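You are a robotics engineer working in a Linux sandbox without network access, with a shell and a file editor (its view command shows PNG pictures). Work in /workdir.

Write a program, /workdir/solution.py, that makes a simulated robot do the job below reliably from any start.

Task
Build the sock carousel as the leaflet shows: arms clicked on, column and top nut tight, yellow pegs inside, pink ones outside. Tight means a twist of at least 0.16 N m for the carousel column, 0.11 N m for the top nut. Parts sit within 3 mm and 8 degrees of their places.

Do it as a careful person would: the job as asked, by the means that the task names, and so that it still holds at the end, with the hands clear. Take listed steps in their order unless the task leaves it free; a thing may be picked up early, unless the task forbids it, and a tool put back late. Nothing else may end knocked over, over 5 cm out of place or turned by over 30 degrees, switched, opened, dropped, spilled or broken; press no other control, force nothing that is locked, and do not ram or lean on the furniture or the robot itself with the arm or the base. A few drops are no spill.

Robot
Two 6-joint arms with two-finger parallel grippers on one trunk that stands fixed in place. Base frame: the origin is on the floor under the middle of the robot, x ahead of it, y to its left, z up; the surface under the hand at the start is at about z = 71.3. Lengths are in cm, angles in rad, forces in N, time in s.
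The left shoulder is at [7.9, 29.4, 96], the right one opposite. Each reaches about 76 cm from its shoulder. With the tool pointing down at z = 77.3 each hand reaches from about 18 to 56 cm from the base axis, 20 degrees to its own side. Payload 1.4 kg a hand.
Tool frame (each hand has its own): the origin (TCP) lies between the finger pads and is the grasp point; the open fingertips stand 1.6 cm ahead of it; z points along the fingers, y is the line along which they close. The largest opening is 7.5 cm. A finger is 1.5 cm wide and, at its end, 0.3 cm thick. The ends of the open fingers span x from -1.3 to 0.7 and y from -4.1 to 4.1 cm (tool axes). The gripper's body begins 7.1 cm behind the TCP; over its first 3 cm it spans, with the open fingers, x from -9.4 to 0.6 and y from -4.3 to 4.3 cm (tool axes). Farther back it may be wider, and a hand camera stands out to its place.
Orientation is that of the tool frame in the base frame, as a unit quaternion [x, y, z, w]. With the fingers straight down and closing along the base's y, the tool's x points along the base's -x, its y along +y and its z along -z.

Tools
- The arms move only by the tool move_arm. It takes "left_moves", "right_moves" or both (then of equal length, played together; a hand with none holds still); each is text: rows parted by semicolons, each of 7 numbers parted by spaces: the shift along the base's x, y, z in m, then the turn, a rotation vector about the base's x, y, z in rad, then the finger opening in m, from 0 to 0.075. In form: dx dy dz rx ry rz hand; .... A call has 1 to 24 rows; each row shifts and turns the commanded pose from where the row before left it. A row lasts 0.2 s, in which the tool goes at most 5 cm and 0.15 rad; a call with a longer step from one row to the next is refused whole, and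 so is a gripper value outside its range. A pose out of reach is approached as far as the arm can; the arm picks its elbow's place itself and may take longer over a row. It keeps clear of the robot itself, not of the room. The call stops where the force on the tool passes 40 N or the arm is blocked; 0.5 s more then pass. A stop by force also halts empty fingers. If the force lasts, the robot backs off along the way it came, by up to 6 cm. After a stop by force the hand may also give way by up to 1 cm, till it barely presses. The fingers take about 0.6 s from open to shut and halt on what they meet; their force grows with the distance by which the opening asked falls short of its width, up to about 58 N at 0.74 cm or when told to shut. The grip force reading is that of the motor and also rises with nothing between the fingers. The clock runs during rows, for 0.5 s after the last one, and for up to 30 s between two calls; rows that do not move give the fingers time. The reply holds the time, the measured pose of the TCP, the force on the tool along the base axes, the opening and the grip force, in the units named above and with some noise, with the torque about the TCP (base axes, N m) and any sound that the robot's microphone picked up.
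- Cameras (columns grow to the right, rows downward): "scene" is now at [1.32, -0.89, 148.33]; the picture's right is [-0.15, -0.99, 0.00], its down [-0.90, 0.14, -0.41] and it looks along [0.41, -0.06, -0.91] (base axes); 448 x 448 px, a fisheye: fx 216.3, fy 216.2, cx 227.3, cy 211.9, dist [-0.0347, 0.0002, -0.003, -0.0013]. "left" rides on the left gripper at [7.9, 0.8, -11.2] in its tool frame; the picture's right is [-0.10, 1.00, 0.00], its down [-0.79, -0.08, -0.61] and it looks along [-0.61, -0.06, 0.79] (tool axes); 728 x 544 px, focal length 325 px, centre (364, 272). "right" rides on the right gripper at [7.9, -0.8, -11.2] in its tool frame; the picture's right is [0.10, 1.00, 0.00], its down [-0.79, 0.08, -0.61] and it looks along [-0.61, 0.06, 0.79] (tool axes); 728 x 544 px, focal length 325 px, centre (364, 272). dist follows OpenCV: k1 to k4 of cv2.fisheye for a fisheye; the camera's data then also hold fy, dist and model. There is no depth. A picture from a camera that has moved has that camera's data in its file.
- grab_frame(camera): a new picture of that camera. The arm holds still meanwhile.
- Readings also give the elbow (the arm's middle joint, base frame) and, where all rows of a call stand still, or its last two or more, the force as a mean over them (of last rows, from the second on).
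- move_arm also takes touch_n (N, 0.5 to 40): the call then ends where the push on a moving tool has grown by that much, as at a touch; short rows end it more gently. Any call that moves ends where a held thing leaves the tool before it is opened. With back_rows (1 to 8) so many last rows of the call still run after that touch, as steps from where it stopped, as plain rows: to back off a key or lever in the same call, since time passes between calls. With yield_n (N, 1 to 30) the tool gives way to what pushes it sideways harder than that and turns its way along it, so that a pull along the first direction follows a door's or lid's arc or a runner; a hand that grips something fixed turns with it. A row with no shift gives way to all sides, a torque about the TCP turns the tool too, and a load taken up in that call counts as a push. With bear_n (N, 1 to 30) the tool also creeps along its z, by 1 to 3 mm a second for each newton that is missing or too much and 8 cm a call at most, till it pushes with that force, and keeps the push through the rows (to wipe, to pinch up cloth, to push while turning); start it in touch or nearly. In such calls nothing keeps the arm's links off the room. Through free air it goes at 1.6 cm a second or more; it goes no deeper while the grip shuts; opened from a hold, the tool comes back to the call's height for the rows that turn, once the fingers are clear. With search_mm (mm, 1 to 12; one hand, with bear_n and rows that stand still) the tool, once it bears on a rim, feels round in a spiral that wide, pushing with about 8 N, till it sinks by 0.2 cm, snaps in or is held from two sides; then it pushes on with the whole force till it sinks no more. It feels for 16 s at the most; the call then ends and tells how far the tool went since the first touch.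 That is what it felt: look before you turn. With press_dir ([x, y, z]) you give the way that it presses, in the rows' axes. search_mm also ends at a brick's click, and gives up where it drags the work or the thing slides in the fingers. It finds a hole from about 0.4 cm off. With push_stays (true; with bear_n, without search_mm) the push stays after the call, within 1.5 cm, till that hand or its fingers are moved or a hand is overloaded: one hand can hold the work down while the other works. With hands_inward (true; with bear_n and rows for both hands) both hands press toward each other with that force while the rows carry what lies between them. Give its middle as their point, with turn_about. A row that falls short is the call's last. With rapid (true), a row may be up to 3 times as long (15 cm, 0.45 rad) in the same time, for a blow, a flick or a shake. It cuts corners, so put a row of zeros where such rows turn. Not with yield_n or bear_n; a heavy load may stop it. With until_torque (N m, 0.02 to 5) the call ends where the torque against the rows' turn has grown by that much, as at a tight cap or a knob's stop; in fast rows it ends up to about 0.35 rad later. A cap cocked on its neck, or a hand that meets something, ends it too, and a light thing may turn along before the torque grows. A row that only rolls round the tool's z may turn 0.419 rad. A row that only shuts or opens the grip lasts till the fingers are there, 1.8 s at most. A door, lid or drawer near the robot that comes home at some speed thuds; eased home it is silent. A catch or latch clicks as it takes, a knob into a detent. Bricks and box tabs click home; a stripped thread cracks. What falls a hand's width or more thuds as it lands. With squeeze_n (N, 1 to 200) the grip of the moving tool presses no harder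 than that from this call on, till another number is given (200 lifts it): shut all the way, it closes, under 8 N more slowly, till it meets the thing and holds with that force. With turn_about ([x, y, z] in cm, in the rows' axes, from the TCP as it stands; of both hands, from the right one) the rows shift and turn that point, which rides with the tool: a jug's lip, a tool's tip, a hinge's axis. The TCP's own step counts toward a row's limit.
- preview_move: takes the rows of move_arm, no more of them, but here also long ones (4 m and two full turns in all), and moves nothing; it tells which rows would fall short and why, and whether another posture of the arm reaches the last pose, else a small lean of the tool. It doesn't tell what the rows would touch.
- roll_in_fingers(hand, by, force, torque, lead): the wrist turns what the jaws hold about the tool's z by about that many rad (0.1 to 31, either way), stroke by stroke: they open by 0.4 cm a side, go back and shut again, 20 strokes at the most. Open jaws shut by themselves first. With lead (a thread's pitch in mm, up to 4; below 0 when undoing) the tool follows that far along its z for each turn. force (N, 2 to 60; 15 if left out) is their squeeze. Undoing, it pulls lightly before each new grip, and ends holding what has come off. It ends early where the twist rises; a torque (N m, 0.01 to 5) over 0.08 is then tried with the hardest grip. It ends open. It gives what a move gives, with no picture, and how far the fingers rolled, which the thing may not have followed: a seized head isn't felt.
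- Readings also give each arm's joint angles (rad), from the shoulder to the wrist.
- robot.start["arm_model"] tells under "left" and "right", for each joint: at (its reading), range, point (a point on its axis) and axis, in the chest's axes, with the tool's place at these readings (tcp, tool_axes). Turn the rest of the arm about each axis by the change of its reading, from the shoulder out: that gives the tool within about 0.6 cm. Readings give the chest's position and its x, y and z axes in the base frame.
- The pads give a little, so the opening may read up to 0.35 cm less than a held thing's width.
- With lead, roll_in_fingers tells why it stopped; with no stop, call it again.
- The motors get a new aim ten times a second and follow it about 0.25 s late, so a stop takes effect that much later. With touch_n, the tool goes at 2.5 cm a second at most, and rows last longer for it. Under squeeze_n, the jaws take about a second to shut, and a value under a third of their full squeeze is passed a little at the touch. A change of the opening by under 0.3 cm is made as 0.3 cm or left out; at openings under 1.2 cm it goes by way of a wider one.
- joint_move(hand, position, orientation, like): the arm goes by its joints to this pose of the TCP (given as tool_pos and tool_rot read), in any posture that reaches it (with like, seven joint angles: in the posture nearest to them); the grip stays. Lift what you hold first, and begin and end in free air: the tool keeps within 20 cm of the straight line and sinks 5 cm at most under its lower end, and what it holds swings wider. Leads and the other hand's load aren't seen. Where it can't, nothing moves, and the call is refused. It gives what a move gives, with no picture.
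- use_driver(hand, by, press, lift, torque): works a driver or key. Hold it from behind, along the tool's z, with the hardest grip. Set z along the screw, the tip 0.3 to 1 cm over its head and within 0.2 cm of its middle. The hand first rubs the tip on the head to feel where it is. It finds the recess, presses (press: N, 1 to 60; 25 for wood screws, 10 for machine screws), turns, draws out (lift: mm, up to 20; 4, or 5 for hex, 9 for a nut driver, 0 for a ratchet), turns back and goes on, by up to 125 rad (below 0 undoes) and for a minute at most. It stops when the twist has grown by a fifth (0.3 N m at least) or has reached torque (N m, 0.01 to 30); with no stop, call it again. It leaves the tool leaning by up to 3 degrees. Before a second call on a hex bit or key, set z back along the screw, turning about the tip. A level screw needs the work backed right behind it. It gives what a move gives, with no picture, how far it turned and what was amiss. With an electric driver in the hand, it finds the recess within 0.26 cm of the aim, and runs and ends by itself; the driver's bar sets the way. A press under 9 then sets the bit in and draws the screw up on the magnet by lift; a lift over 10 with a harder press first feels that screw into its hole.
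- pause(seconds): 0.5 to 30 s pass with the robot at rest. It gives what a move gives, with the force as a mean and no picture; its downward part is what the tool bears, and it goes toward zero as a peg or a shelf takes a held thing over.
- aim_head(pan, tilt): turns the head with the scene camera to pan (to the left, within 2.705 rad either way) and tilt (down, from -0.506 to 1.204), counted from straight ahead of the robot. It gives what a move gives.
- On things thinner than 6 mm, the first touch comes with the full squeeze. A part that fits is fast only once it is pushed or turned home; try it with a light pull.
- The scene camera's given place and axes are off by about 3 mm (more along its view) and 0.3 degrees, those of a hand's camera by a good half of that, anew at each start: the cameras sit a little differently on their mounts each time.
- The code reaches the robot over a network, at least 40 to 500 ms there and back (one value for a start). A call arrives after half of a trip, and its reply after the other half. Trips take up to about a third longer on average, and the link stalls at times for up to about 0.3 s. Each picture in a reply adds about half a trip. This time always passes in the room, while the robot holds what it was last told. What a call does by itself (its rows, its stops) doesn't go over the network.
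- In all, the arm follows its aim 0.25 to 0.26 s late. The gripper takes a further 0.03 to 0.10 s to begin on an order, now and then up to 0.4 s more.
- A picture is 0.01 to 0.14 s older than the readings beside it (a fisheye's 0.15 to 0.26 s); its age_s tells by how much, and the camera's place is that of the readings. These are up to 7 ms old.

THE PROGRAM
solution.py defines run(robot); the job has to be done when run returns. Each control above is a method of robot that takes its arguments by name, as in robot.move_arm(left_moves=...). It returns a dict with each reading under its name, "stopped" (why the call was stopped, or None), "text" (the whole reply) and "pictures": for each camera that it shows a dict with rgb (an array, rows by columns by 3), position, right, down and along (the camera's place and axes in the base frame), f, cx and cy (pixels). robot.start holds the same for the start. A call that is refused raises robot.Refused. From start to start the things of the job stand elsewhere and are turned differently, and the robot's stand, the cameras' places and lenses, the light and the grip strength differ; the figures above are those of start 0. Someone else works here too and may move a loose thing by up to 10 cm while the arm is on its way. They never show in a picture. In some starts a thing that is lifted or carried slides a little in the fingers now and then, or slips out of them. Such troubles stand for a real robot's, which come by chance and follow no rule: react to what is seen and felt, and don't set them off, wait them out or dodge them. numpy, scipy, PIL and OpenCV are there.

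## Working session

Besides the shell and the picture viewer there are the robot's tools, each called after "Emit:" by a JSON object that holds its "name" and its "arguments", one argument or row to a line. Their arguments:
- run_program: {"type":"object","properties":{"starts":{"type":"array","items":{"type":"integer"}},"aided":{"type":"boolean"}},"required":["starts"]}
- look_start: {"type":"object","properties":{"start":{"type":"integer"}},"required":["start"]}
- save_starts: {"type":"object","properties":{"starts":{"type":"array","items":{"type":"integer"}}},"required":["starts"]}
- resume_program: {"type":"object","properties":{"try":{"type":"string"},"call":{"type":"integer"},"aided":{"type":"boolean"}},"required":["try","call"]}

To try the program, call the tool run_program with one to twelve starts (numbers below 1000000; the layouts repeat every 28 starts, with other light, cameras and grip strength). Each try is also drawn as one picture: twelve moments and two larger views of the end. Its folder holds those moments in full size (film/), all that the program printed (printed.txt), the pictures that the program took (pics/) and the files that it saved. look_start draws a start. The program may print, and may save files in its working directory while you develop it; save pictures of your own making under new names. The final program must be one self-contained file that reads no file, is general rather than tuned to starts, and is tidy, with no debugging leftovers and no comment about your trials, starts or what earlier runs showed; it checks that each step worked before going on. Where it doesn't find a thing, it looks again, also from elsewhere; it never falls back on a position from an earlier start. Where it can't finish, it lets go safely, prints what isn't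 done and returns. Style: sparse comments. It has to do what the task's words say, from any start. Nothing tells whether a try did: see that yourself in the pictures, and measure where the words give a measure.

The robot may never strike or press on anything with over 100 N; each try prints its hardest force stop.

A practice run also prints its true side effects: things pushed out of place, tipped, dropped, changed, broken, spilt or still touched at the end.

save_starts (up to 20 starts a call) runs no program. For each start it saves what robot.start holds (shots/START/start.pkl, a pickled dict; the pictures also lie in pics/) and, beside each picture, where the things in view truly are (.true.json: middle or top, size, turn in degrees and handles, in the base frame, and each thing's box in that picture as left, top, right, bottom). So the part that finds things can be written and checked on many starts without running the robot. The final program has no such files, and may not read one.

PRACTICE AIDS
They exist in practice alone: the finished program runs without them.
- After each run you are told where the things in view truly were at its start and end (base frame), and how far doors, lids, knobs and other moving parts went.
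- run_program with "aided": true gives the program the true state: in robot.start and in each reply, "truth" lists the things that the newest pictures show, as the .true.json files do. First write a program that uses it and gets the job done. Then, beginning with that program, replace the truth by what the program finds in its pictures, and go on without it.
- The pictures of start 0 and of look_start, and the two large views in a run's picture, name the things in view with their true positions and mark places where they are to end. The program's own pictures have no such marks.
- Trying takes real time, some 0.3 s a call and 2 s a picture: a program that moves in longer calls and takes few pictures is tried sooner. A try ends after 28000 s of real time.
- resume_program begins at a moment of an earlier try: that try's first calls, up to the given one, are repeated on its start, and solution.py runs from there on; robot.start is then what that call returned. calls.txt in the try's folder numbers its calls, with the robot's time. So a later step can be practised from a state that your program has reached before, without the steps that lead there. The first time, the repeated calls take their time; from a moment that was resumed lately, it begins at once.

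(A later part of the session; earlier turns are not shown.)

Emit:
{"name": "run_program", "arguments": {
  "starts": [163,164,165,166,167,168,169,170,171,172,173,174]
}}

```text
start 163: the program ran to its end; ended at 1831 s after 910 calls; force stops 0; side effects: none; picture: runs/096_start163/film.png
truly, at the start (base frame, cm): weighted carousel foot middle [31.0, 19.2, 75.8], turned -56.0 degrees; carousel hub middle [55.6, 7.6, 75.1], turned -35.0 degrees; carousel arm middle [38.2, -8.1, 74.5], turned -44.0 degrees; carousel arm middle [38.9, -3.6, 74.5], turned -46.0 degrees; carousel arm middle [42.0, 1.0, 74.5], turned -68.0 degrees; carousel arm middle [48.8, 3.1, 74.5], turned 133.0 degrees; yellow sock peg middle [66.7, -2.7, 76.6], turned 136.0 degrees; yellow sock peg middle [60.6, 3.0, 76.6], turned -155.0 degrees; yellow sock peg middle [70.9, -0.1, 76.6], turned -103.0 degrees; yellow sock peg middle [51.7, -21.8, 76.6], turned -85.0 degrees; pink sock peg middle [20.8, 13.7, 76.6], turned -123.0 degrees; pink sock peg middle [27.7, -0.7, 76.6], turned 28.0 degrees; pink sock peg middle [55.9, -3.1, 76.6], turned 70.0 degrees; pink sock peg middle [58.8, -27.3, 76.6], turned -133.0 degrees; carousel column middle [46.6, 13.9, 75.6], turned -154.0 degrees; top nut middle [63.3, -19.8, 75.0], turned -61.0 degrees
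truly, at the end (base frame, cm): weighted carousel foot middle [31.0, 19.2, 75.8], turned -56.0 degrees; carousel hub middle [31.1, 19.2, 85.8], turned -64.0 degrees; carousel arm middle [25.7, 16.5, 86.4], turned -153.0 degrees; carousel arm middle [36.4, 21.8, 86.4], turned 26.0 degrees; carousel arm middle [33.6, 13.8, 86.4], turned -65.0 degrees; carousel arm middle [28.6, 24.6, 86.4], turned 114.0 degrees; yellow sock peg middle [36.4, 21.8, 85.6], turned -150.0 degrees; yellow sock peg middle [33.6, 13.8, 85.6], turned 116.0 degrees; yellow sock peg middle [28.6, 24.6, 85.6], turned -65.0 degrees; yellow sock peg middle [25.8, 16.5, 85.6], turned -153.0 degrees; pink sock peg middle [27.0, 27.9, 85.6], turned -65.0 degrees; pink sock peg middle [39.8, 23.4, 85.6], turned 25.0 degrees; pink sock peg middle [22.5, 14.8, 85.6], turned 27.0 degrees; pink sock peg middle [35.1, 10.4, 85.6], turned -66.0 degrees; carousel column middle [31.0, 19.2, 82.1], turned 83.0 degrees; top nut middle [31.0, 19.2, 88.0], turned 9.0 degrees
Trying again: the column is not where it was
Trying again: the column is not where it was
Trying again: the column is not where it was
Trying again: the column is not where it was
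Trying again: the yellow peg is not where it was
Trying again: the pink peg is not where it was
The carousel is built.

start 164: the program ran to its end; ended at 1327 s after 835 calls; force stops 0; side effects: none; picture: runs/096_start164/film.png
truly, at the start (base frame, cm): weighted carousel foot middle [27.1, 26.0, 75.8], turned -27.0 degrees; carousel hub middle [56.7, 10.4, 75.1], turned 149.0 degrees; carousel arm middle [33.0, 3.6, 74.5], turned -47.0 degrees; carousel arm middle [38.1, 5.3, 74.5], turned -50.0 degrees; carousel arm middle [38.5, 11.5, 74.5], turned -36.0 degrees; carousel arm middle [42.0, 14.3, 74.5], turned -43.0 degrees; yellow sock peg middle [57.1, -6.0, 76.6], turned 179.0 degrees; yellow sock peg middle [33.8, -2.7, 76.6], turned 138.0 degrees; yellow sock peg middle [41.0, 23.3, 76.6], turned -23.0 degrees; yellow sock peg middle [68.7, 5.2, 76.6], turned -172.0 degrees; pink sock peg middle [49.9, -10.1, 76.6], turned -149.0 degrees; pink sock peg middle [54.8, -9.4, 76.6], turned 89.0 degrees; pink sock peg middle [45.8, -15.5, 76.6], turned 17.0 degrees; carousel column middle [44.9, 18.7, 75.6], turned 170.0 degrees; top nut middle [71.1, 14.0, 75.0], turned 109.0 degrees; sock middle [38.8, -49.7, 71.8], its own corners (two of the hem, then the upper outer ends) [[56.5, -42.2, 72.2], [35.9, -41.1, 71.5], [23.4, -62.5, 71.6], [30.7, -65.9, 71.7]], the middle of its top edge [42.7, -46.2, 71.5], 100% lying open
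truly, at the end (base frame, cm): weighted carousel foot middle [27.1, 26.0, 75.8], turned -27.0 degrees; carousel hub middle [27.2, 26.0, 85.8], turned -39.0 degrees; carousel arm middle [22.5, 29.7, 86.4], turned 141.0 degrees; carousel arm middle [31.8, 22.3, 86.4], turned -38.0 degrees; carousel arm middle [30.9, 30.6, 86.4], turned 51.0 degrees; carousel arm middle [23.4, 21.3, 86.4], turned -129.0 degrees; yellow sock peg middle [30.9, 30.6, 85.6], turned 51.0 degrees; yellow sock peg middle [23.4, 21.3, 85.6], turned 52.0 degrees; yellow sock peg middle [22.5, 29.7, 85.6], turned -39.0 degrees; yellow sock peg middle [31.8, 22.3, 85.6], turned 143.0 degrees; pink sock peg middle [34.7, 20.0, 85.6], turned -38.0 degrees; pink sock peg middle [21.1, 18.5, 85.6], turned 51.0 degrees; pink sock peg middle [33.2, 33.5, 85.6], turned -129.0 degrees; pink sock peg middle [19.6, 32.0, 85.6], turned -40.0 degrees; carousel column middle [27.1, 26.0, 82.1], turned -89.0 degrees; top nut middle [27.1, 26.0, 88.0], turned 145.0 degrees
The carousel is built.

start 165: the program ran to its end; ended at 1416 s after 852 calls; force stops 0; side effects: none; picture: runs/096_start165/film.png
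truly, at the start (base frame, cm): weighted carousel foot middle [23.6, 21.5, 75.8], turned -43.0 degrees; carousel hub middle [48.9, 9.7, 75.1], turned 156.0 degrees; carousel arm middle [24.4, 6.0, 74.5], turned 133.0 degrees; carousel arm middle [34.8, -4.4, 74.5], turned 164.0 degrees; carousel arm middle [38.2, 4.3, 74.5], turned -51.0 degrees; carousel arm middle [41.5, 8.3, 74.5], turned -45.0 degrees; yellow sock peg middle [36.9, -15.0, 76.6], turned 117.0 degrees; yellow sock peg middle [30.4, 13.3, 76.6], turned -25.0 degrees; yellow sock peg middle [58.7, -17.1, 76.6], turned 142.0 degrees; yellow sock peg middle [42.4, -3.5, 76.6], turned -9.0 degrees; pink sock peg middle [62.1, 1.3, 76.6], turned -72.0 degrees; pink sock peg middle [61.7, -9.6, 76.6], turned -140.0 degrees; pink sock peg middle [50.0, -20.3, 76.6], turned 99.0 degrees; carousel column middle [36.0, 27.4, 75.6], turned -179.0 degrees; top nut middle [68.1, 5.3, 75.0], turned 16.0 degrees; carousel leaflet middle [54.0, 30.1, 87.3], turned -44.0 degrees
truly, at the end (base frame, cm): weighted carousel foot middle [28.3, 21.5, 75.8], turned -44.0 degrees; carousel hub middle [28.3, 21.5, 85.8], turned -131.0 degrees; carousel arm middle [24.5, 17.0, 86.4], turned -130.0 degrees; carousel arm middle [23.8, 25.4, 86.4], turned 141.0 degrees; carousel arm middle [32.3, 26.0, 86.4], turned 49.0 degrees; carousel arm middle [32.8, 17.5, 86.4], turned -42.0 degrees; yellow sock peg middle [23.8, 25.4, 85.6], turned -38.0 degrees; yellow sock peg middle [24.5, 17.0, 85.6], turned -130.0 degrees; yellow sock peg middle [32.3, 26.0, 85.6], turned 48.0 degrees; yellow sock peg middle [32.8, 17.5, 85.6], turned -42.0 degrees; pink sock peg middle [20.9, 27.7, 85.6], turned 141.0 degrees; pink sock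 peg middle [34.7, 28.8, 85.6], turned 48.0 degrees; pink sock peg middle [22.2, 14.2, 85.6], turned -130.0 degrees; pink sock peg middle [35.5, 15.1, 85.6], turned 138.0 degrees; carousel column middle [28.3, 21.5, 82.1], turned -98.0 degrees; top nut middle [28.3, 21.5, 88.0], turned -36.0 degrees
Trying again: the arm is not where it was
Trying again: the arm is not where it was
Trying again: the arm is not where it was
The carousel is built.

start 166: the program ran to its end; ended at 1304 s after 844 calls; force stops 0; side effects: none; picture: runs/096_start166/film.png
truly, at the start (base frame, cm): weighted carousel foot middle [29.6, 15.0, 75.8], turned -48.0 degrees; carousel hub middle [55.8, 3.9, 75.1], turned -31.0 degrees; carousel arm middle [66.4, -16.1, 74.5], turned -67.0 degrees; carousel arm middle [26.3, 4.1, 74.5], turned 142.0 degrees; carousel arm middle [37.9, -1.2, 74.5], turned 102.0 degrees; carousel arm middle [42.8, 5.5, 74.5], turned -49.0 degrees; yellow sock peg middle [45.7, 10.6, 76.6], turned 139.0 degrees; yellow sock peg middle [56.3, -26.9, 76.6], turned 59.0 degrees; yellow sock peg middle [63.7, -4.4, 76.6], turned -68.0 degrees; yellow sock peg middle [41.7, 13.4, 76.6], turned 51.0 degrees; pink sock peg middle [41.0, -10.0, 76.6], turned 162.0 degrees; pink sock peg middle [48.6, 0.5, 76.6], turned 20.0 degrees; pink sock peg middle [46.6, -5.7, 76.6], turned 72.0 degrees; pink sock peg middle [48.5, -23.9, 76.6], turned 30.0 degrees; carousel column middle [51.4, 13.9, 75.6], turned 117.0 degrees; top nut middle [72.0, -3.8, 75.0], turned 14.0 degrees
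truly, at the end (base frame, cm): weighted carousel foot middle [29.6, 15.0, 75.8], turned -48.0 degrees; carousel arm middle [32.8, 9.9, 86.4], turned -58.0 degrees; carousel arm middle [24.5, 11.9, 86.4], turned -149.0 degrees; carousel arm middle [34.8, 18.0, 86.4], turned 30.0 degrees; carousel arm middle [26.6, 20.1, 86.4], turned 121.0 degrees; yellow sock peg middle [26.6, 20.1, 85.6], turned 120.0 degrees; yellow sock peg middle [34.7, 18.1, 85.6], turned 29.0 degrees; yellow sock peg middle [32.7, 10.0, 85.6], turned 121.0 degrees; pink sock peg middle [34.7, 6.8, 85.6], turned -58.0 degrees; pink sock peg middle [37.9, 19.9, 85.6], turned 30.0 degrees; pink sock peg middle [24.7, 23.3, 85.6], turned -60.0 degrees; top nut middle [29.6, 15.0, 88.0], turned 26.0 degrees; winch leaflet middle [21.8, 67.1, 88.7], turned -45.0 degrees; spacer sleeve middle [23.3, 49.5, 76.3], turned -45.0 degrees; winch plate middle [10.3, 55.5, 77.9], turned -45.0 degrees; spacer sleeve middle [27.2, 45.6, 76.3], turned -45.0 degrees
The carousel is built.

start 167: the program ran to its end; ended at 1424 s after 796 calls; force stops 0; side effects: none; picture: runs/096_start167/film.png
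truly, at the start (base frame, cm): weighted carousel foot middle [34.2, 18.5, 75.8], turned -54.0 degrees; carousel hub middle [60.9, 0.2, 75.1], turned 139.0 degrees; carousel arm middle [36.4, -14.3, 74.5], turned 132.0 degrees; carousel arm middle [38.2, -2.8, 74.5], turned -44.0 degrees; carousel arm middle [24.1, 4.3, 74.5], turned -79.0 degrees; carousel arm middle [42.4, 5.9, 74.5], turned 53.0 degrees; yellow sock peg middle [44.4, -8.0, 76.6], turned 45.0 degrees; yellow sock peg middle [29.3, 8.0, 76.6], turned 13.0 degrees; yellow sock peg middle [70.7, 0.2, 76.6], turned -176.0 degrees; pink sock peg middle [55.0, -21.3, 76.6], turned -168.0 degrees; pink sock peg middle [43.5, -22.4, 76.6], turned 61.0 degrees; pink sock peg middle [30.5, -4.8, 76.6], turned 82.0 degrees; carousel column middle [49.0, 13.6, 79.9], turned 126.0 degrees; top nut middle [48.5, 1.9, 75.0], turned -101.0 degrees; sock middle [42.3, -60.3, 71.8], its own corners (two of the hem, then the upper outer ends) [[60.1, -52.8, 72.2], [39.4, -51.7, 71.5], [26.9, -73.1, 71.6], [34.3, -76.5, 71.7]], the middle of its top edge [46.2, -56.8, 71.5], 100% lying open; carousel leaflet middle [58.7, 24.3, 87.3], turned -44.0 degrees
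truly, at the end (base frame, cm): weighted carousel foot middle [34.2, 18.5, 75.8], turned -54.0 degrees; carousel hub middle [34.2, 18.5, 85.8], turned 4.0 degrees; carousel arm middle [40.2, 19.0, 86.4], turned 5.0 degrees; carousel arm middle [34.7, 12.6, 86.4], turned -85.0 degrees; carousel arm middle [28.3, 18.1, 86.4], turned -176.0 degrees; carousel arm middle [33.8, 24.5, 86.4], turned 94.0 degrees; yellow sock peg middle [33.8, 24.4, 85.6], turned -87.0 degrees; yellow sock peg middle [40.1, 19.0, 85.6], turned -174.0 degrees; yellow sock peg middle [34.7, 12.6, 85.6], turned 95.0 degrees; yellow sock peg middle [28.3, 18.1, 85.6], turned 4.0 degrees; pink sock peg middle [33.6, 28.1, 85.6], turned 94.0 degrees; pink sock peg middle [24.6, 17.9, 85.6], turned 4.0 degrees; pink sock peg middle [35.0, 8.9, 85.6], turned 95.0 degrees; pink sock peg middle [43.8, 19.4, 85.6], turned 5.0 degrees; carousel column middle [34.2, 18.5, 82.1], turned 124.0 degrees; top nut middle [34.2, 18.5, 88.0], turned -138.0 degrees
The carousel is built.

start 168: the program ran to its end; ended at 1737 s after 1019 calls; force stops 0; side effects: none; picture: runs/096_start168/film.png
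truly, at the start (base frame, cm): weighted carousel foot middle [32.7, 24.5, 75.8], turned -36.0 degrees; carousel hub middle [74.6, 6.7, 75.1], turned 25.0 degrees; carousel arm middle [37.4, -1.4, 74.5], turned -51.0 degrees; carousel arm middle [27.2, 6.5, 74.5], turned 29.0 degrees; carousel arm middle [39.1, 6.8, 74.5], turned -41.0 degrees; carousel arm middle [48.4, 8.9, 74.5], turned 126.0 degrees; yellow sock peg middle [67.0, -0.1, 76.6], turned -161.0 degrees; yellow sock peg middle [54.3, -17.0, 76.6], turned 150.0 degrees; yellow sock peg middle [40.2, 12.0, 76.6], turned 37.0 degrees; yellow sock peg middle [59.5, -10.0, 76.6], turned 171.0 degrees; pink sock peg middle [46.7, 18.0, 76.6], turned -21.0 degrees; pink sock peg middle [59.4, -15.4, 76.6], turned -81.0 degrees; pink sock peg middle [41.8, -13.4, 76.6], turned -169.0 degrees; pink sock peg middle [29.6, 0.2, 76.6], turned 124.0 degrees; carousel column middle [55.8, 14.1, 75.6], turned -61.0 degrees; top nut middle [63.5, 6.6, 75.0], turned 138.0 degrees
truly, at the end (base frame, cm): weighted carousel foot middle [32.7, 24.6, 75.8], turned -36.0 degrees; carousel hub middle [32.7, 24.6, 85.8], turned -109.0 degrees; carousel arm middle [30.7, 19.0, 86.4], turned -110.0 degrees; carousel arm middle [38.3, 22.6, 86.4], turned -20.0 degrees; carousel arm middle [27.0, 26.5, 86.4], turned 162.0 degrees; carousel arm middle [34.6, 30.3, 86.4], turned 71.0 degrees; yellow sock peg middle [38.3, 22.6, 85.6], turned -20.0 degrees; yellow sock peg middle [30.7, 19.0, 85.6], turned -110.0 degrees; yellow sock peg middle [34.6, 30.2, 85.6], turned -109.0 degrees; yellow sock peg middle [27.1, 26.5, 85.6], turned 162.0 degrees; pink sock peg middle [35.8, 33.7, 85.6], turned 70.0 degrees; pink sock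 peg middle [23.5, 27.6, 85.6], turned -15.0 degrees; pink sock peg middle [29.4, 15.5, 85.6], turned -110.0 degrees; pink sock peg middle [41.8, 21.3, 85.6], turned 159.0 degrees; carousel column middle [32.7, 24.6, 82.2], turned 98.0 degrees; top nut middle [32.7, 24.6, 88.0], turned 98.0 degrees
Trying again: the arm is not where it was
Trying again: the arm is not where it was
Trying again: the arm does not click
The carousel is built.

start 169: the program ran to its end; ended at 1351 s after 885 calls; force stops 0; side effects: none; picture: runs/096_start169/film.png
truly, at the start (base frame, cm): weighted carousel foot middle [37.8, 6.1, 75.8], turned -91.0 degrees; carousel hub middle [48.3, -24.1, 75.1], turned -125.0 degrees; carousel arm middle [23.7, -17.2, 74.5], turned -106.0 degrees; carousel arm middle [30.4, -15.8, 74.5], turned -90.0 degrees; carousel arm middle [36.0, -13.1, 74.5], turned -89.0 degrees; carousel arm middle [46.2, -9.7, 74.5], turned -100.0 degrees; yellow sock peg middle [44.6, -32.5, 76.6], turned 139.0 degrees; yellow sock peg middle [20.9, -27.7, 76.6], turned 162.0 degrees; yellow sock peg middle [41.3, -15.9, 76.6], turned 88.0 degrees; yellow sock peg middle [38.8, -22.3, 76.6], turned 23.0 degrees; pink sock peg middle [32.1, -8.1, 76.6], turned 170.0 degrees; pink sock peg middle [24.1, -41.3, 76.6], turned -158.0 degrees; pink sock peg middle [41.5, -10.3, 76.6], turned 174.0 degrees; pink sock peg middle [47.9, -37.4, 76.6], turned -103.0 degrees; carousel column middle [26.3, -3.3, 75.6], turned -171.0 degrees; top nut middle [63.9, -34.8, 75.0], turned -179.0 degrees
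truly, at the end (base frame, cm): weighted carousel foot middle [37.9, 6.1, 75.8], turned -92.0 degrees; carousel hub middle [37.9, 6.1, 85.8], turned -152.0 degrees; carousel arm middle [40.6, 0.8, 86.4], turned -64.0 degrees; carousel arm middle [35.2, 11.4, 86.4], turned 116.0 degrees; carousel arm middle [43.2, 8.8, 86.4], turned 26.0 degrees; carousel arm middle [32.6, 3.2, 86.4], turned -151.0 degrees; yellow sock peg middle [43.2, 8.8, 85.6], turned -154.0 degrees; yellow sock peg middle [40.6, 0.8, 85.6], turned 116.0 degrees; yellow sock peg middle [35.2, 11.4, 85.6], turned -64.0 degrees; yellow sock peg middle [32.7, 3.2, 85.6], turned 29.0 degrees; pink sock peg middle [29.4, 1.5, 85.6], turned -151.0 degrees; pink sock peg middle [42.2, -2.5, 85.6], turned -64.0 degrees; pink sock peg middle [33.6, 14.7, 85.6], turned 116.0 degrees; pink sock peg middle [46.5, 10.4, 85.6], turned -153.0 degrees; carousel column middle [37.9, 6.1, 82.1], turned 132.0 degrees; top nut middle [37.9, 6.1, 88.0], turned -108.0 degrees
Trying again: the yellow peg is not where it was
Trying again: the pink peg is not where it was
The carousel is built.

start 170: the program ran to its end; ended at 1272 s after 788 calls; force stops 0; side effects: none; picture: runs/096_start170/film.png
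truly, at the start (base frame, cm): weighted carousel foot middle [28.6, 16.6, 75.8], turned -42.0 degrees; carousel hub middle [68.2, -13.9, 75.1], turned 139.0 degrees; carousel arm middle [33.2, -7.7, 74.5], turned 118.0 degrees; carousel arm middle [38.7, -3.7, 74.5], turned 114.0 degrees; carousel arm middle [43.9, 0.0, 74.5], turned -42.0 degrees; carousel arm middle [44.2, 5.4, 74.5], turned -43.0 degrees; yellow sock peg middle [39.6, -12.7, 76.6], turned 122.0 degrees; yellow sock peg middle [52.8, 4.4, 76.6], turned 142.0 degrees; yellow sock peg middle [60.3, -16.3, 76.6], turned -68.0 degrees; yellow sock peg middle [56.6, -20.5, 76.6], turned 108.0 degrees; pink sock peg middle [46.9, -22.4, 76.6], turned -145.0 degrees; pink sock peg middle [55.9, 1.8, 76.6], turned -89.0 degrees; pink sock peg middle [62.7, -22.4, 76.6], turned 139.0 degrees; pink sock peg middle [58.4, -25.0, 76.6], turned -119.0 degrees; carousel column middle [43.2, 19.7, 75.6], turned -53.0 degrees; top nut middle [66.2, -1.9, 75.0], turned 133.0 degrees
truly, at the end (base frame, cm): weighted carousel foot middle [28.5, 16.6, 75.8], turned -42.0 degrees; carousel hub middle [28.5, 16.6, 85.8], turned -163.0 degrees; carousel arm middle [22.8, 14.9, 86.4], turned -163.0 degrees; carousel arm middle [26.9, 22.4, 86.4], turned 105.0 degrees; carousel arm middle [34.3, 18.3, 86.4], turned 16.0 degrees; carousel arm middle [30.3, 10.9, 86.4], turned -73.0 degrees; yellow sock peg middle [30.3, 10.9, 85.6], turned 108.0 degrees; yellow sock peg middle [34.3, 18.3, 85.6], turned -162.0 degrees; yellow sock peg middle [26.9, 22.4, 85.6], turned 104.0 degrees; yellow sock peg middle [22.9, 14.9, 85.6], turned -162.0 degrees; pink sock peg middle [37.9, 19.3, 85.6], turned 16.0 degrees;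 pink sock peg middle [26.0, 26.0, 85.6], turned -73.0 degrees; pink sock peg middle [31.4, 7.4, 85.6], turned -74.0 degrees; carousel column middle [28.5, 16.6, 82.1], turned 80.0 degrees; top nut middle [28.5, 16.6, 88.0], turned 164.0 degrees; winch leaflet middle [21.8, 67.1, 88.7], turned -45.0 degrees
Trying again: the pink peg is not where it was
The carousel is built.

start 171: the program ran to its end; ended at 1413 s after 864 calls; force stops 0; side effects: none; picture: runs/096_start171/film.png
truly, at the start (base frame, cm): weighted carousel foot middle [37.8, -7.3, 75.8], turned -91.0 degrees; carousel hub middle [48.7, -39.9, 75.1], turned -78.0 degrees; carousel arm middle [25.4, -28.1, 74.5], turned 110.0 degrees; carousel arm middle [32.2, -57.6, 74.5], turned -91.0 degrees; carousel arm middle [31.1, -29.3, 74.5], turned 85.0 degrees; carousel arm middle [38.1, -24.1, 74.5], turned -109.0 degrees; yellow sock peg middle [31.2, -17.4, 76.6], turned 65.0 degrees; yellow sock peg middle [45.9, -47.3, 76.6], turned -33.0 degrees; yellow sock peg middle [49.2, -9.0, 76.6], turned 147.0 degrees; yellow sock peg middle [37.0, -33.6, 76.6], turned -3.0 degrees; pink sock peg middle [23.5, -10.8, 76.6], turned -46.0 degrees; pink sock peg middle [25.7, -36.5, 76.6], turned -15.0 degrees; pink sock peg middle [39.5, -57.9, 76.6], turned -105.0 degrees; pink sock peg middle [29.4, -37.3, 76.6], turned 99.0 degrees; carousel column middle [46.5, -23.1, 75.6], turned -70.0 degrees; top nut middle [56.3, -51.8, 75.0], turned 84.0 degrees
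truly, at the end (base frame, cm): weighted carousel foot middle [37.7, -7.3, 75.8], turned -92.0 degrees; carousel hub middle [37.7, -7.3, 85.8], turned -44.0 degrees; carousel arm middle [42.0, -11.4, 86.4], turned -42.0 degrees; carousel arm middle [41.8, -3.0, 86.4], turned 46.0 degrees; carousel arm middle [33.4, -3.1, 86.4], turned 135.0 degrees; carousel arm middle [33.5, -11.6, 86.4], turned -134.0 degrees; yellow sock peg middle [42.0, -11.3, 85.6], turned -43.0 degrees; yellow sock peg middle [41.8, -3.0, 85.6], turned 45.0 degrees; yellow sock peg middle [33.4, -3.1, 85.6], turned -45.0 degrees; yellow sock peg middle [33.5, -11.5, 85.6], turned 45.0 degrees; pink sock peg middle [31.0, -14.2, 85.6], turned 45.0 degrees; pink sock peg middle [30.8, -0.5, 85.6], turned 135.0 degrees; pink sock peg middle [44.4, -0.4, 85.6], turned 46.0 degrees; pink sock peg middle [44.8, -13.8, 85.6], turned 139.0 degrees; carousel column middle [37.7, -7.3, 82.1], turned -103.0 degrees; top nut middle [37.7, -7.3, 88.0], turned 130.0 degrees
The carousel is built.

start 172: the program ran to its end; ended at 1674 s after 826 calls; force stops 0; side effects: none; picture: runs/096_start172/film.png
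truly, at the start (base frame, cm): weighted carousel foot middle [28.9, 16.9, 75.8], turned -47.0 degrees; carousel hub middle [48.3, 14.9, 75.1], turned -132.0 degrees; carousel arm middle [32.4, -6.7, 74.5], turned -34.0 degrees; carousel arm middle [35.3, -0.9, 74.5], turned -47.0 degrees; carousel arm middle [40.3, 0.6, 74.5], turned -38.0 degrees; carousel arm middle [70.5, -4.1, 74.5], turned -6.0 degrees; yellow sock peg middle [61.8, -24.1, 76.6], turned -107.0 degrees; yellow sock peg middle [25.9, -0.1, 76.6], turned -67.0 degrees; yellow sock peg middle [64.0, 0.8, 76.6], turned 13.0 degrees; yellow sock peg middle [43.1, -7.5, 76.6], turned 120.0 degrees; pink sock peg middle [58.8, -28.0, 76.6], turned -64.0 degrees; pink sock peg middle [45.0, -21.1, 76.6], turned 169.0 degrees; pink sock peg middle [48.2, 2.1, 76.6], turned 155.0 degrees; pink sock peg middle [65.0, -13.0, 76.6], turned 53.0 degrees; carousel column middle [42.1, 22.9, 75.6], turned 93.0 degrees; top nut middle [59.5, 4.4, 75.0], turned 139.0 degrees
truly, at the end (base frame, cm): weighted carousel foot middle [28.9, 16.9, 75.8], turned -47.0 degrees; carousel arm middle [33.0, 21.3, 86.4], turned 46.0 degrees; carousel arm middle [33.3, 12.9, 86.4], turned -42.0 degrees; carousel arm middle [24.6, 21.1, 86.4], turned 136.0 degrees; carousel arm middle [24.7, 12.7, 86.4], turned -136.0 degrees; yellow sock peg middle [33.3, 12.9, 85.6], turned 138.0 degrees; yellow sock peg middle [33.0, 21.2, 85.6], turned -135.0 degrees; yellow sock peg middle [24.6, 21.1, 85.6], turned -44.0 degrees; pink sock peg middle [36.0, 10.5, 85.6], turned 138.0 degrees; pink sock peg middle [35.5, 23.9, 85.6], turned 46.0 degrees; pink sock peg middle [22.0, 23.7, 85.6], turned -45.0 degrees; top nut middle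 [28.9, 16.9, 88.0], turned 101.0 degrees; thumb nut middle [18.7, 44.9, 74.7], turned 135.0 degrees; spacer sleeve middle [23.3, 49.5, 76.3], turned -45.0 degrees; winch leaflet middle [21.8, 67.1, 88.7], turned -45.0 degrees; brake disc middle [14.1, 39.6, 74.5], turned -45.0 degrees
Trying again: the pink peg is not where it was
The carousel is built.

start 173: the program ran to its end; ended at 1157 s after 771 calls; force stops 0; side effects: none; picture: runs/096_start173/film.png
truly, at the start (base frame, cm): weighted carousel foot middle [36.6, -19.8, 75.8], turned -96.0 degrees; carousel hub middle [59.6, -64.4, 75.1], turned -165.0 degrees; carousel arm middle [31.3, -39.8, 74.5], turned -65.0 degrees; carousel arm middle [48.0, -36.4, 74.5], turned -64.0 degrees; carousel arm middle [29.2, -30.2, 74.5], turned -180.0 degrees; carousel arm middle [46.1, -63.2, 74.5], turned 173.0 degrees; yellow sock peg middle [37.3, -41.3, 76.6], turned -155.0 degrees; yellow sock peg middle [26.1, -63.5, 76.6], turned 58.0 degrees; yellow sock peg middle [50.8, -26.8, 76.6], turned 171.0 degrees; yellow sock peg middle [38.6, -45.0, 76.6], turned -23.0 degrees; pink sock peg middle [20.9, -25.9, 76.6], turned 104.0 degrees; pink sock peg middle [29.9, -47.4, 76.6], turned 41.0 degrees; pink sock peg middle [24.6, -17.4, 76.6], turned 63.0 degrees; pink sock peg middle [22.5, -40.8, 76.6], turned -130.0 degrees; carousel column middle [50.7, -17.6, 75.6], turned 73.0 degrees; top nut middle [48.3, -56.6, 75.0], turned 82.0 degrees
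truly, at the end (base frame, cm): weighted carousel foot middle [36.6, -19.9, 75.8], turned -95.0 degrees; carousel hub middle [36.6, -19.9, 85.8], turned -141.0 degrees; carousel arm middle [41.2, -16.1, 86.4], turned 40.0 degrees; carousel arm middle [40.5, -24.5, 86.4], turned -49.0 degrees; carousel arm middle [32.1, -23.8, 86.4], turned -139.0 degrees; carousel arm middle [32.9, -15.2, 86.4], turned 128.0 degrees; yellow sock peg middle [32.9, -15.3, 85.6], turned 128.0 degrees; yellow sock peg middle [32.1, -23.8, 85.6], turned -140.0 degrees; yellow sock peg middle [41.2, -16.1, 85.6], turned -141.0 degrees; yellow sock peg middle [40.5, -24.5, 85.6], turned -50.0 degrees; pink sock peg middle [42.9, -27.2, 85.6], turned 131.0 degrees; pink sock peg middle [44.1, -13.8, 85.6], turned 41.0 degrees; pink sock peg middle [29.3, -26.1, 85.6], turned 41.0 degrees; pink sock peg middle [30.7, -12.3, 85.6], turned 128.0 degrees; carousel column middle [36.6, -19.9, 82.1], turned 162.0 degrees; top nut middle [36.6, -19.9, 88.0], turned 113.0 degrees
The carousel is built.

start 174: the program ran to its end; ended at 1394 s after 955 calls; force stops 0; side effects: none; picture: runs/096_start174/film.png
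truly, at the start (base frame, cm): weighted carousel foot middle [25.9, 21.5, 75.8], turned -53.0 degrees; carousel hub middle [54.2, 7.2, 75.1], turned -45.0 degrees; carousel arm middle [32.0, 32.5, 74.5], turned 135.0 degrees; carousel arm middle [30.2, 2.2, 74.5], turned 42.0 degrees; carousel arm middle [48.7, -19.0, 74.5], turned 48.0 degrees; carousel arm middle [37.5, 9.2, 74.5], turned -15.0 degrees; yellow sock peg middle [59.8, 2.7, 76.6], turned 74.0 degrees; yellow sock peg middle [45.2, 4.4, 76.6], turned -170.0 degrees; pink sock peg middle [40.5, -3.9, 76.6], turned -137.0 degrees; pink sock peg middle [51.3, 1.9, 76.6], turned 100.0 degrees; pink sock peg middle [33.9, -2.0, 76.6], turned -47.0 degrees; pink sock peg middle [64.0, -5.5, 76.6], turned 145.0 degrees; carousel column middle [45.1, 16.3, 75.6], turned 127.0 degrees; top nut middle [67.8, 3.6, 75.0], turned -68.0 degrees; carousel leaflet middle [55.4, 28.5, 87.3], turned -45.0 degrees; sock middle [38.7, -56.7, 71.8], its own corners (two of the hem, then the upper outer ends) [[56.5, -49.3, 72.2], [35.9, -48.2, 71.5], [23.4, -69.5, 71.6], [30.7, -72.9, 71.7]], the middle of its top edge [42.7, -53.3, 71.5], 100% lying open
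truly, at the end (base frame, cm): weighted carousel foot middle [27.3, 22.3, 75.8], turned -54.0 degrees; carousel hub middle [27.3, 22.3, 85.8], turned 11.0 degrees; carousel arm middle [26.3, 28.2, 86.4], turned 99.0 degrees; carousel arm middle [28.5, 16.4, 86.4], turned -78.0 degrees; carousel arm middle [21.5, 21.2, 86.4], turned -170.0 degrees; carousel arm middle [33.2, 23.4, 86.4], turned 11.0 degrees; yellow sock peg middle [33.2, 23.4, 85.6], turned -169.0 degrees; yellow sock peg middle [21.4, 21.2, 85.6], turned -170.0 degrees; yellow sock peg middle [28.5, 16.4, 85.6], turned 101.0 degrees; yellow sock peg middle [26.3, 28.1, 85.6], turned -80.0 degrees; pink sock peg middle [36.8, 24.1, 85.6], turned 11.0 degrees; pink sock peg middle [17.8, 20.6, 85.6], turned 9.0 degrees; pink sock peg middle [25.7, 31.8, 85.6], turned 99.0 degrees; pink sock peg middle [29.3, 12.8, 85.6], turned 101.0 degrees; carousel column middle [27.3, 22.3, 82.1], turned -85.0 degrees; top nut middle [27.3, 22.3, 88.0], turned -112.0 degrees
The carousel is built.
```

View /workdir/runs/096_start166/film.png

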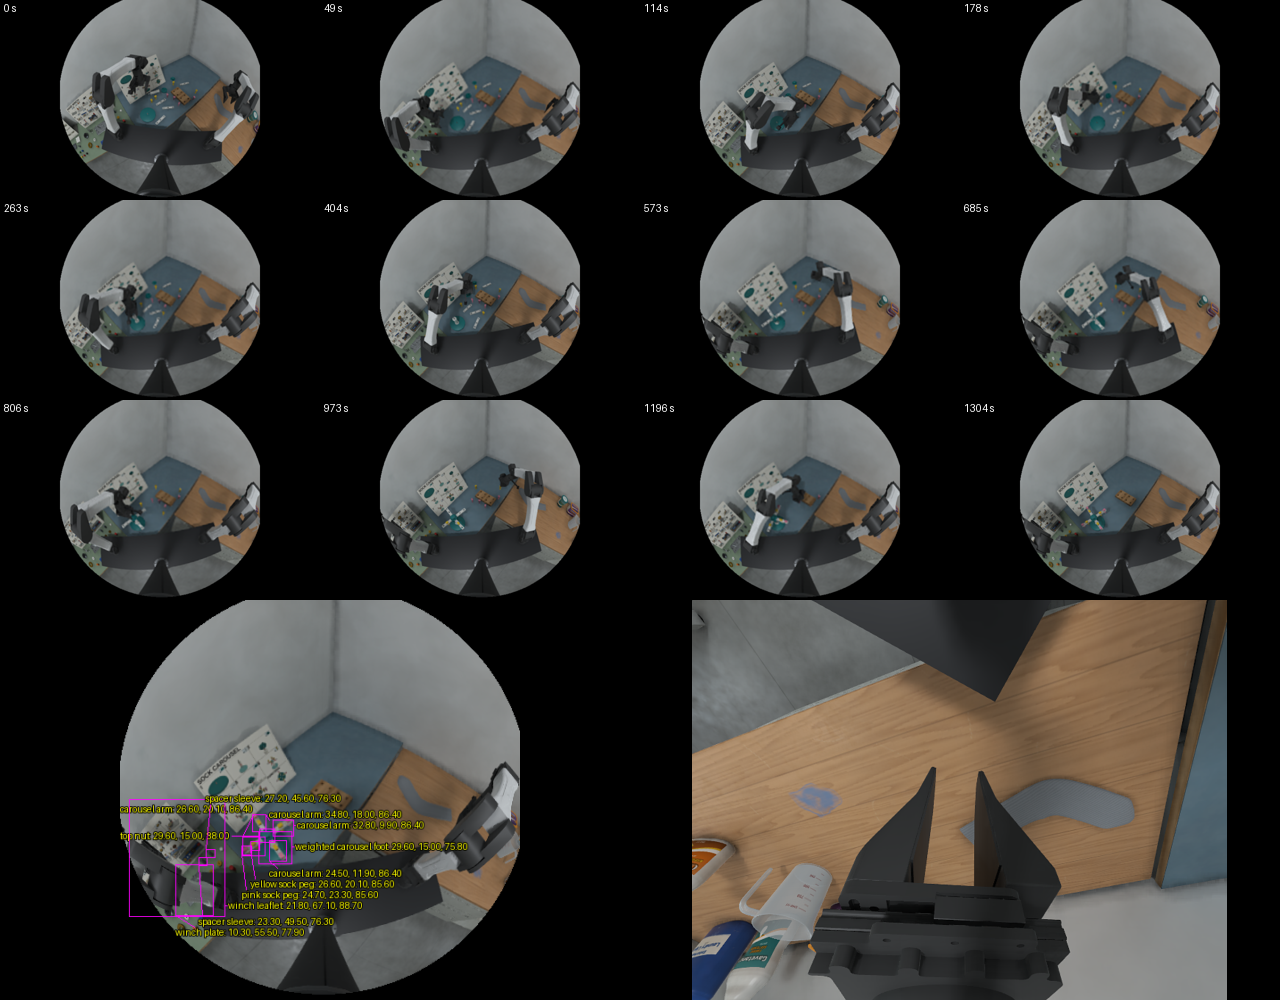

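View /workdir/runs/096_start170/film.png

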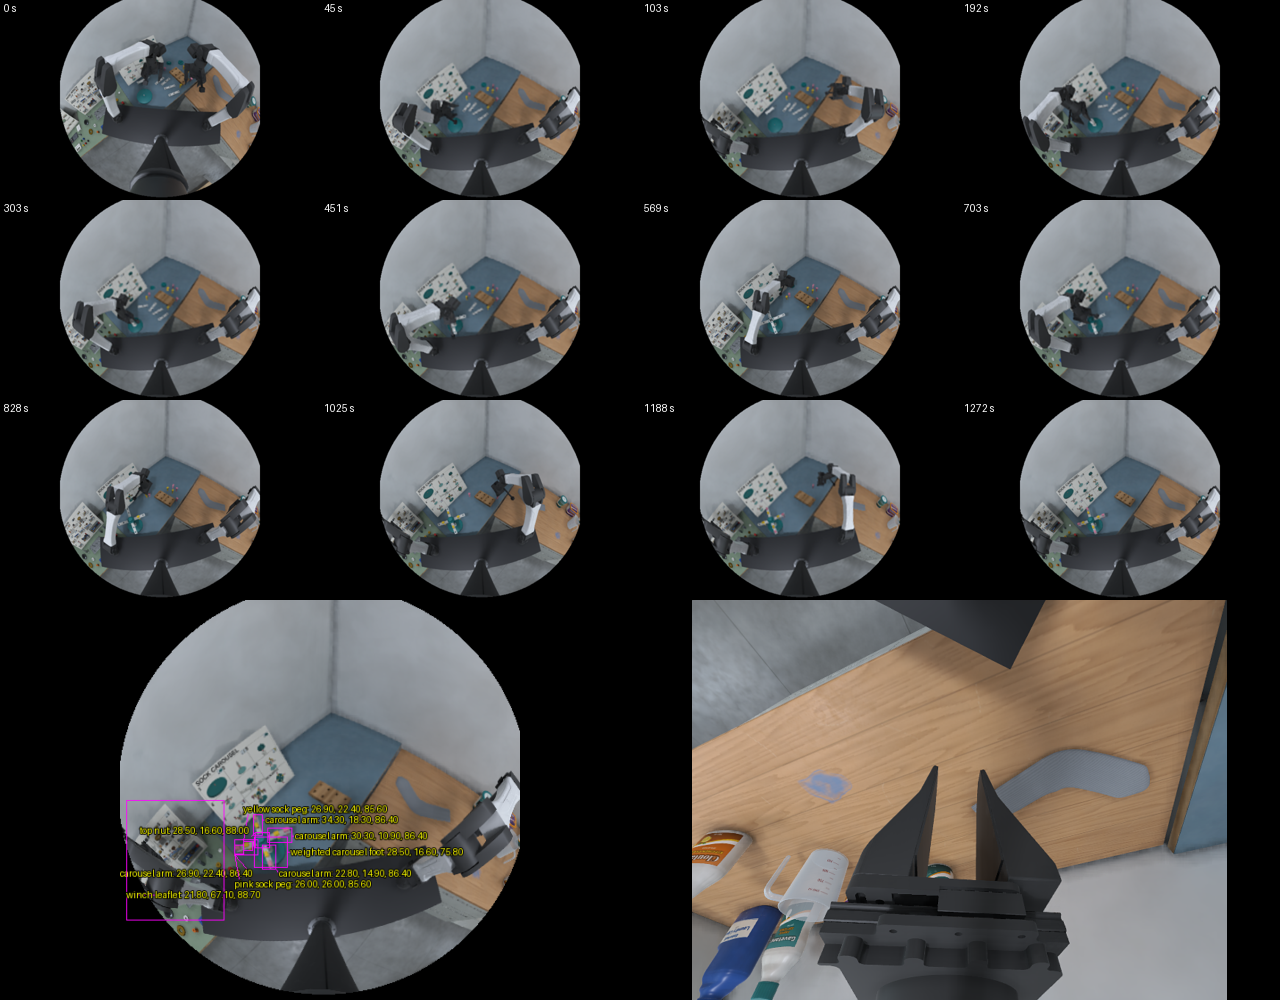

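View /workdir/runs/096_start172/film.png

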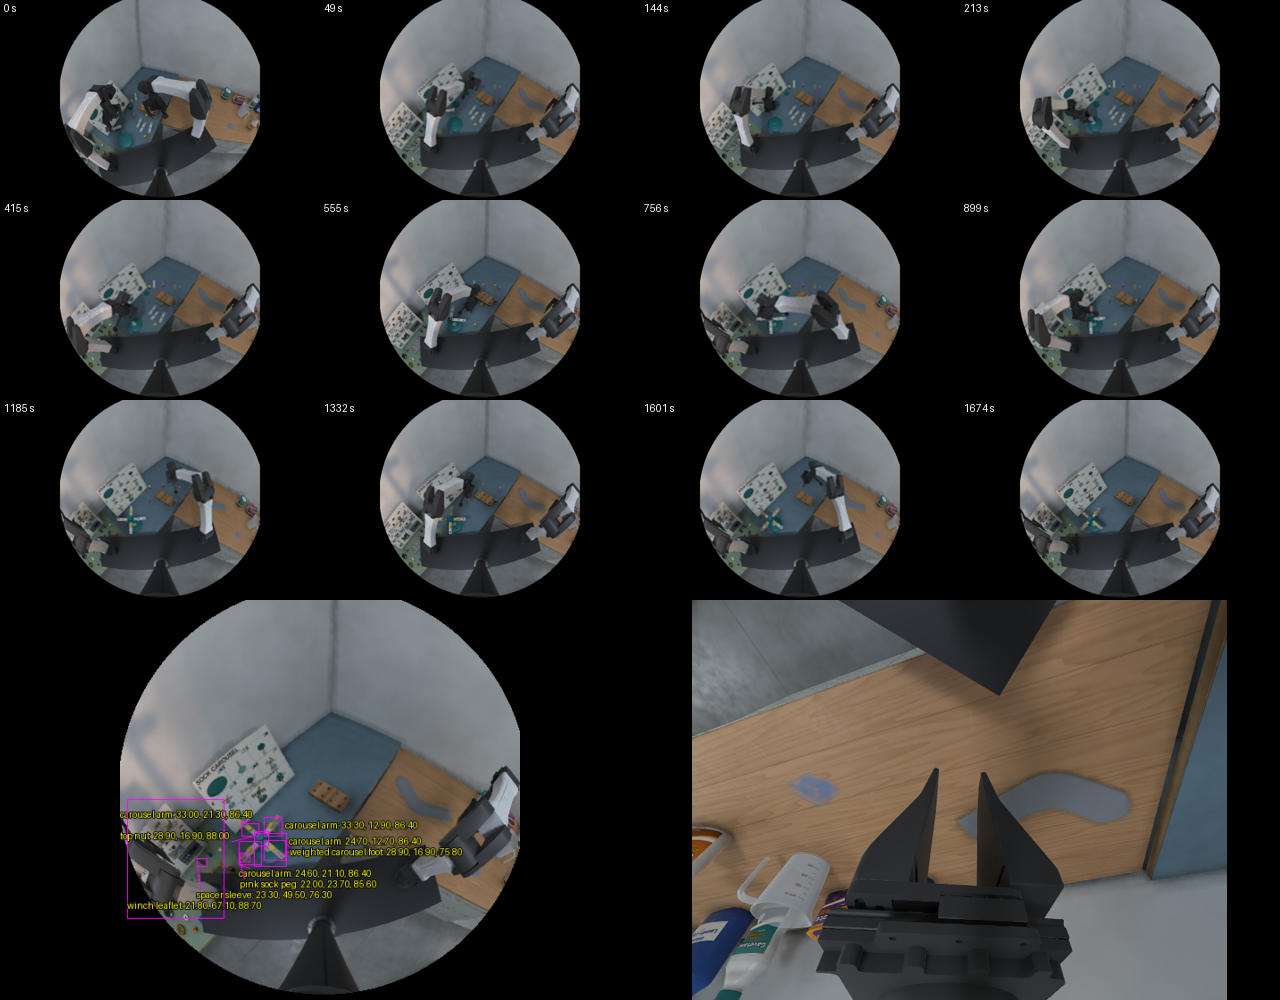

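```bash
cd /workdir; cat dev/pics.py; for s in 166 170 172; do ls runs/096_start$s/pics | grep png | tail -8; ls runs/096_start$s/film; tail -5 runs/096_start$s/calls.txt | cut -c1-200; done
```

```text
import sys,glob,cv2,numpy as np,os
run,start=sys.argv[1].split('.'); a,b=int(sys.argv[2]),int(sys.argv[3]); cols=int(sys.argv[4]) if len(sys.argv)>4 else 4; sc=float(sys.argv[5]) if len(sys.argv)>5 else 0.55
fs=[f for f in sorted(glob.glob('/workdir/runs/%03d_start%s/pics/*.png'%(int(run),start)),key=lambda f:int(os.path.basename(f).split('_')[0])) if a<=int(os.path.basename(f).split('_')[0])<=b]
ims=[]
for f in fs:
    im=cv2.resize(cv2.imread(f),(int(728*sc),int(544*sc)),interpolation=cv2.INTER_AREA); cv2.putText(im,os.path.basename(f)[:-4],(4,16),0,0.55,(0,255,255),2); ims.append(im)
while len(ims)%cols: ims.append(0*ims[0])
cv2.imwrite('/workdir/dev/a.png',np.vstack([np.hstack(ims[i:i+cols]) for i in range(0,len(ims),cols)]))
863_right.png
868_scene.png
870_right.png
872_right.png
879_right.png
881_right.png
890_right.png
892_right.png
00_0s.png
01_49s.png
02_114s.png
03_178s.png
04_263s.png
05_404s.png
06_573s.png
07_685s.png
08_806s.png
09_973s.png
10_1196s.png
11_1304s.png
840 1292.1 s grab_frame
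841 1295.2 s move_arm
842 1295.3 s grab_frame
843 1303.3 s move_arm
844 1304.4 s move_arm
809_right.png
814_right.png
816_right.png
818_right.png
829_right.png
834_left.png
836_left.png
838_left.png
00_0s.png
01_45s.png
02_103s.png
03_192s.png
04_303s.png
05_451s.png
06_569s.png
07_703s.png
08_828s.png
09_1025s.png
10_1188s.png
11_1272s.png
784 1260.3 s move_arm
785 1260.5 s grab_frame
786 1265.9 s move_arm
787 1266.1 s grab_frame
788 1271.5 s move_arm
853_right.png
855_right.png
859_right.png
864_right.png
866_right.png
868_right.png
877_right.png
879_right.png
00_0s.png
01_49s.png
02_144s.png
03_213s.png
04_415s.png
05_555s.png
06_756s.png
07_899s.png
08_1185s.png
09_1332s.png
10_1601s.png
11_1674s.png
822 1658.8 s grab_frame
823 1662.4 s move_arm
824 1663.1 s grab_frame
825 1671.7 s move_arm
826 1673.8 s move_arm
```

```bash
cd /workdir && python3 - <<'E'
import cv2,numpy as np
rows=[]
for s,fs in ((166,['881_right','890_right','892_right']),(170,['829_right','836_left','838_left']),(172,['868_right','877_right','879_right'])):
    ims=[]
    for f in fs:
        im=cv2.imread(f'runs/096_start{s}/pics/{f}.png'); im=cv2.resize(im,None,fx=0.85,fy=0.85,interpolation=cv2.INTER_AREA); cv2.putText(im,f'{s} {f}',(4,18),0,0.6,(0,255,255),2); ims.append(im)
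    rows.append(np.hstack(ims))
cv2.imwrite('dev/a.png',np.vstack(rows))
E
```

```text
(no output)
```

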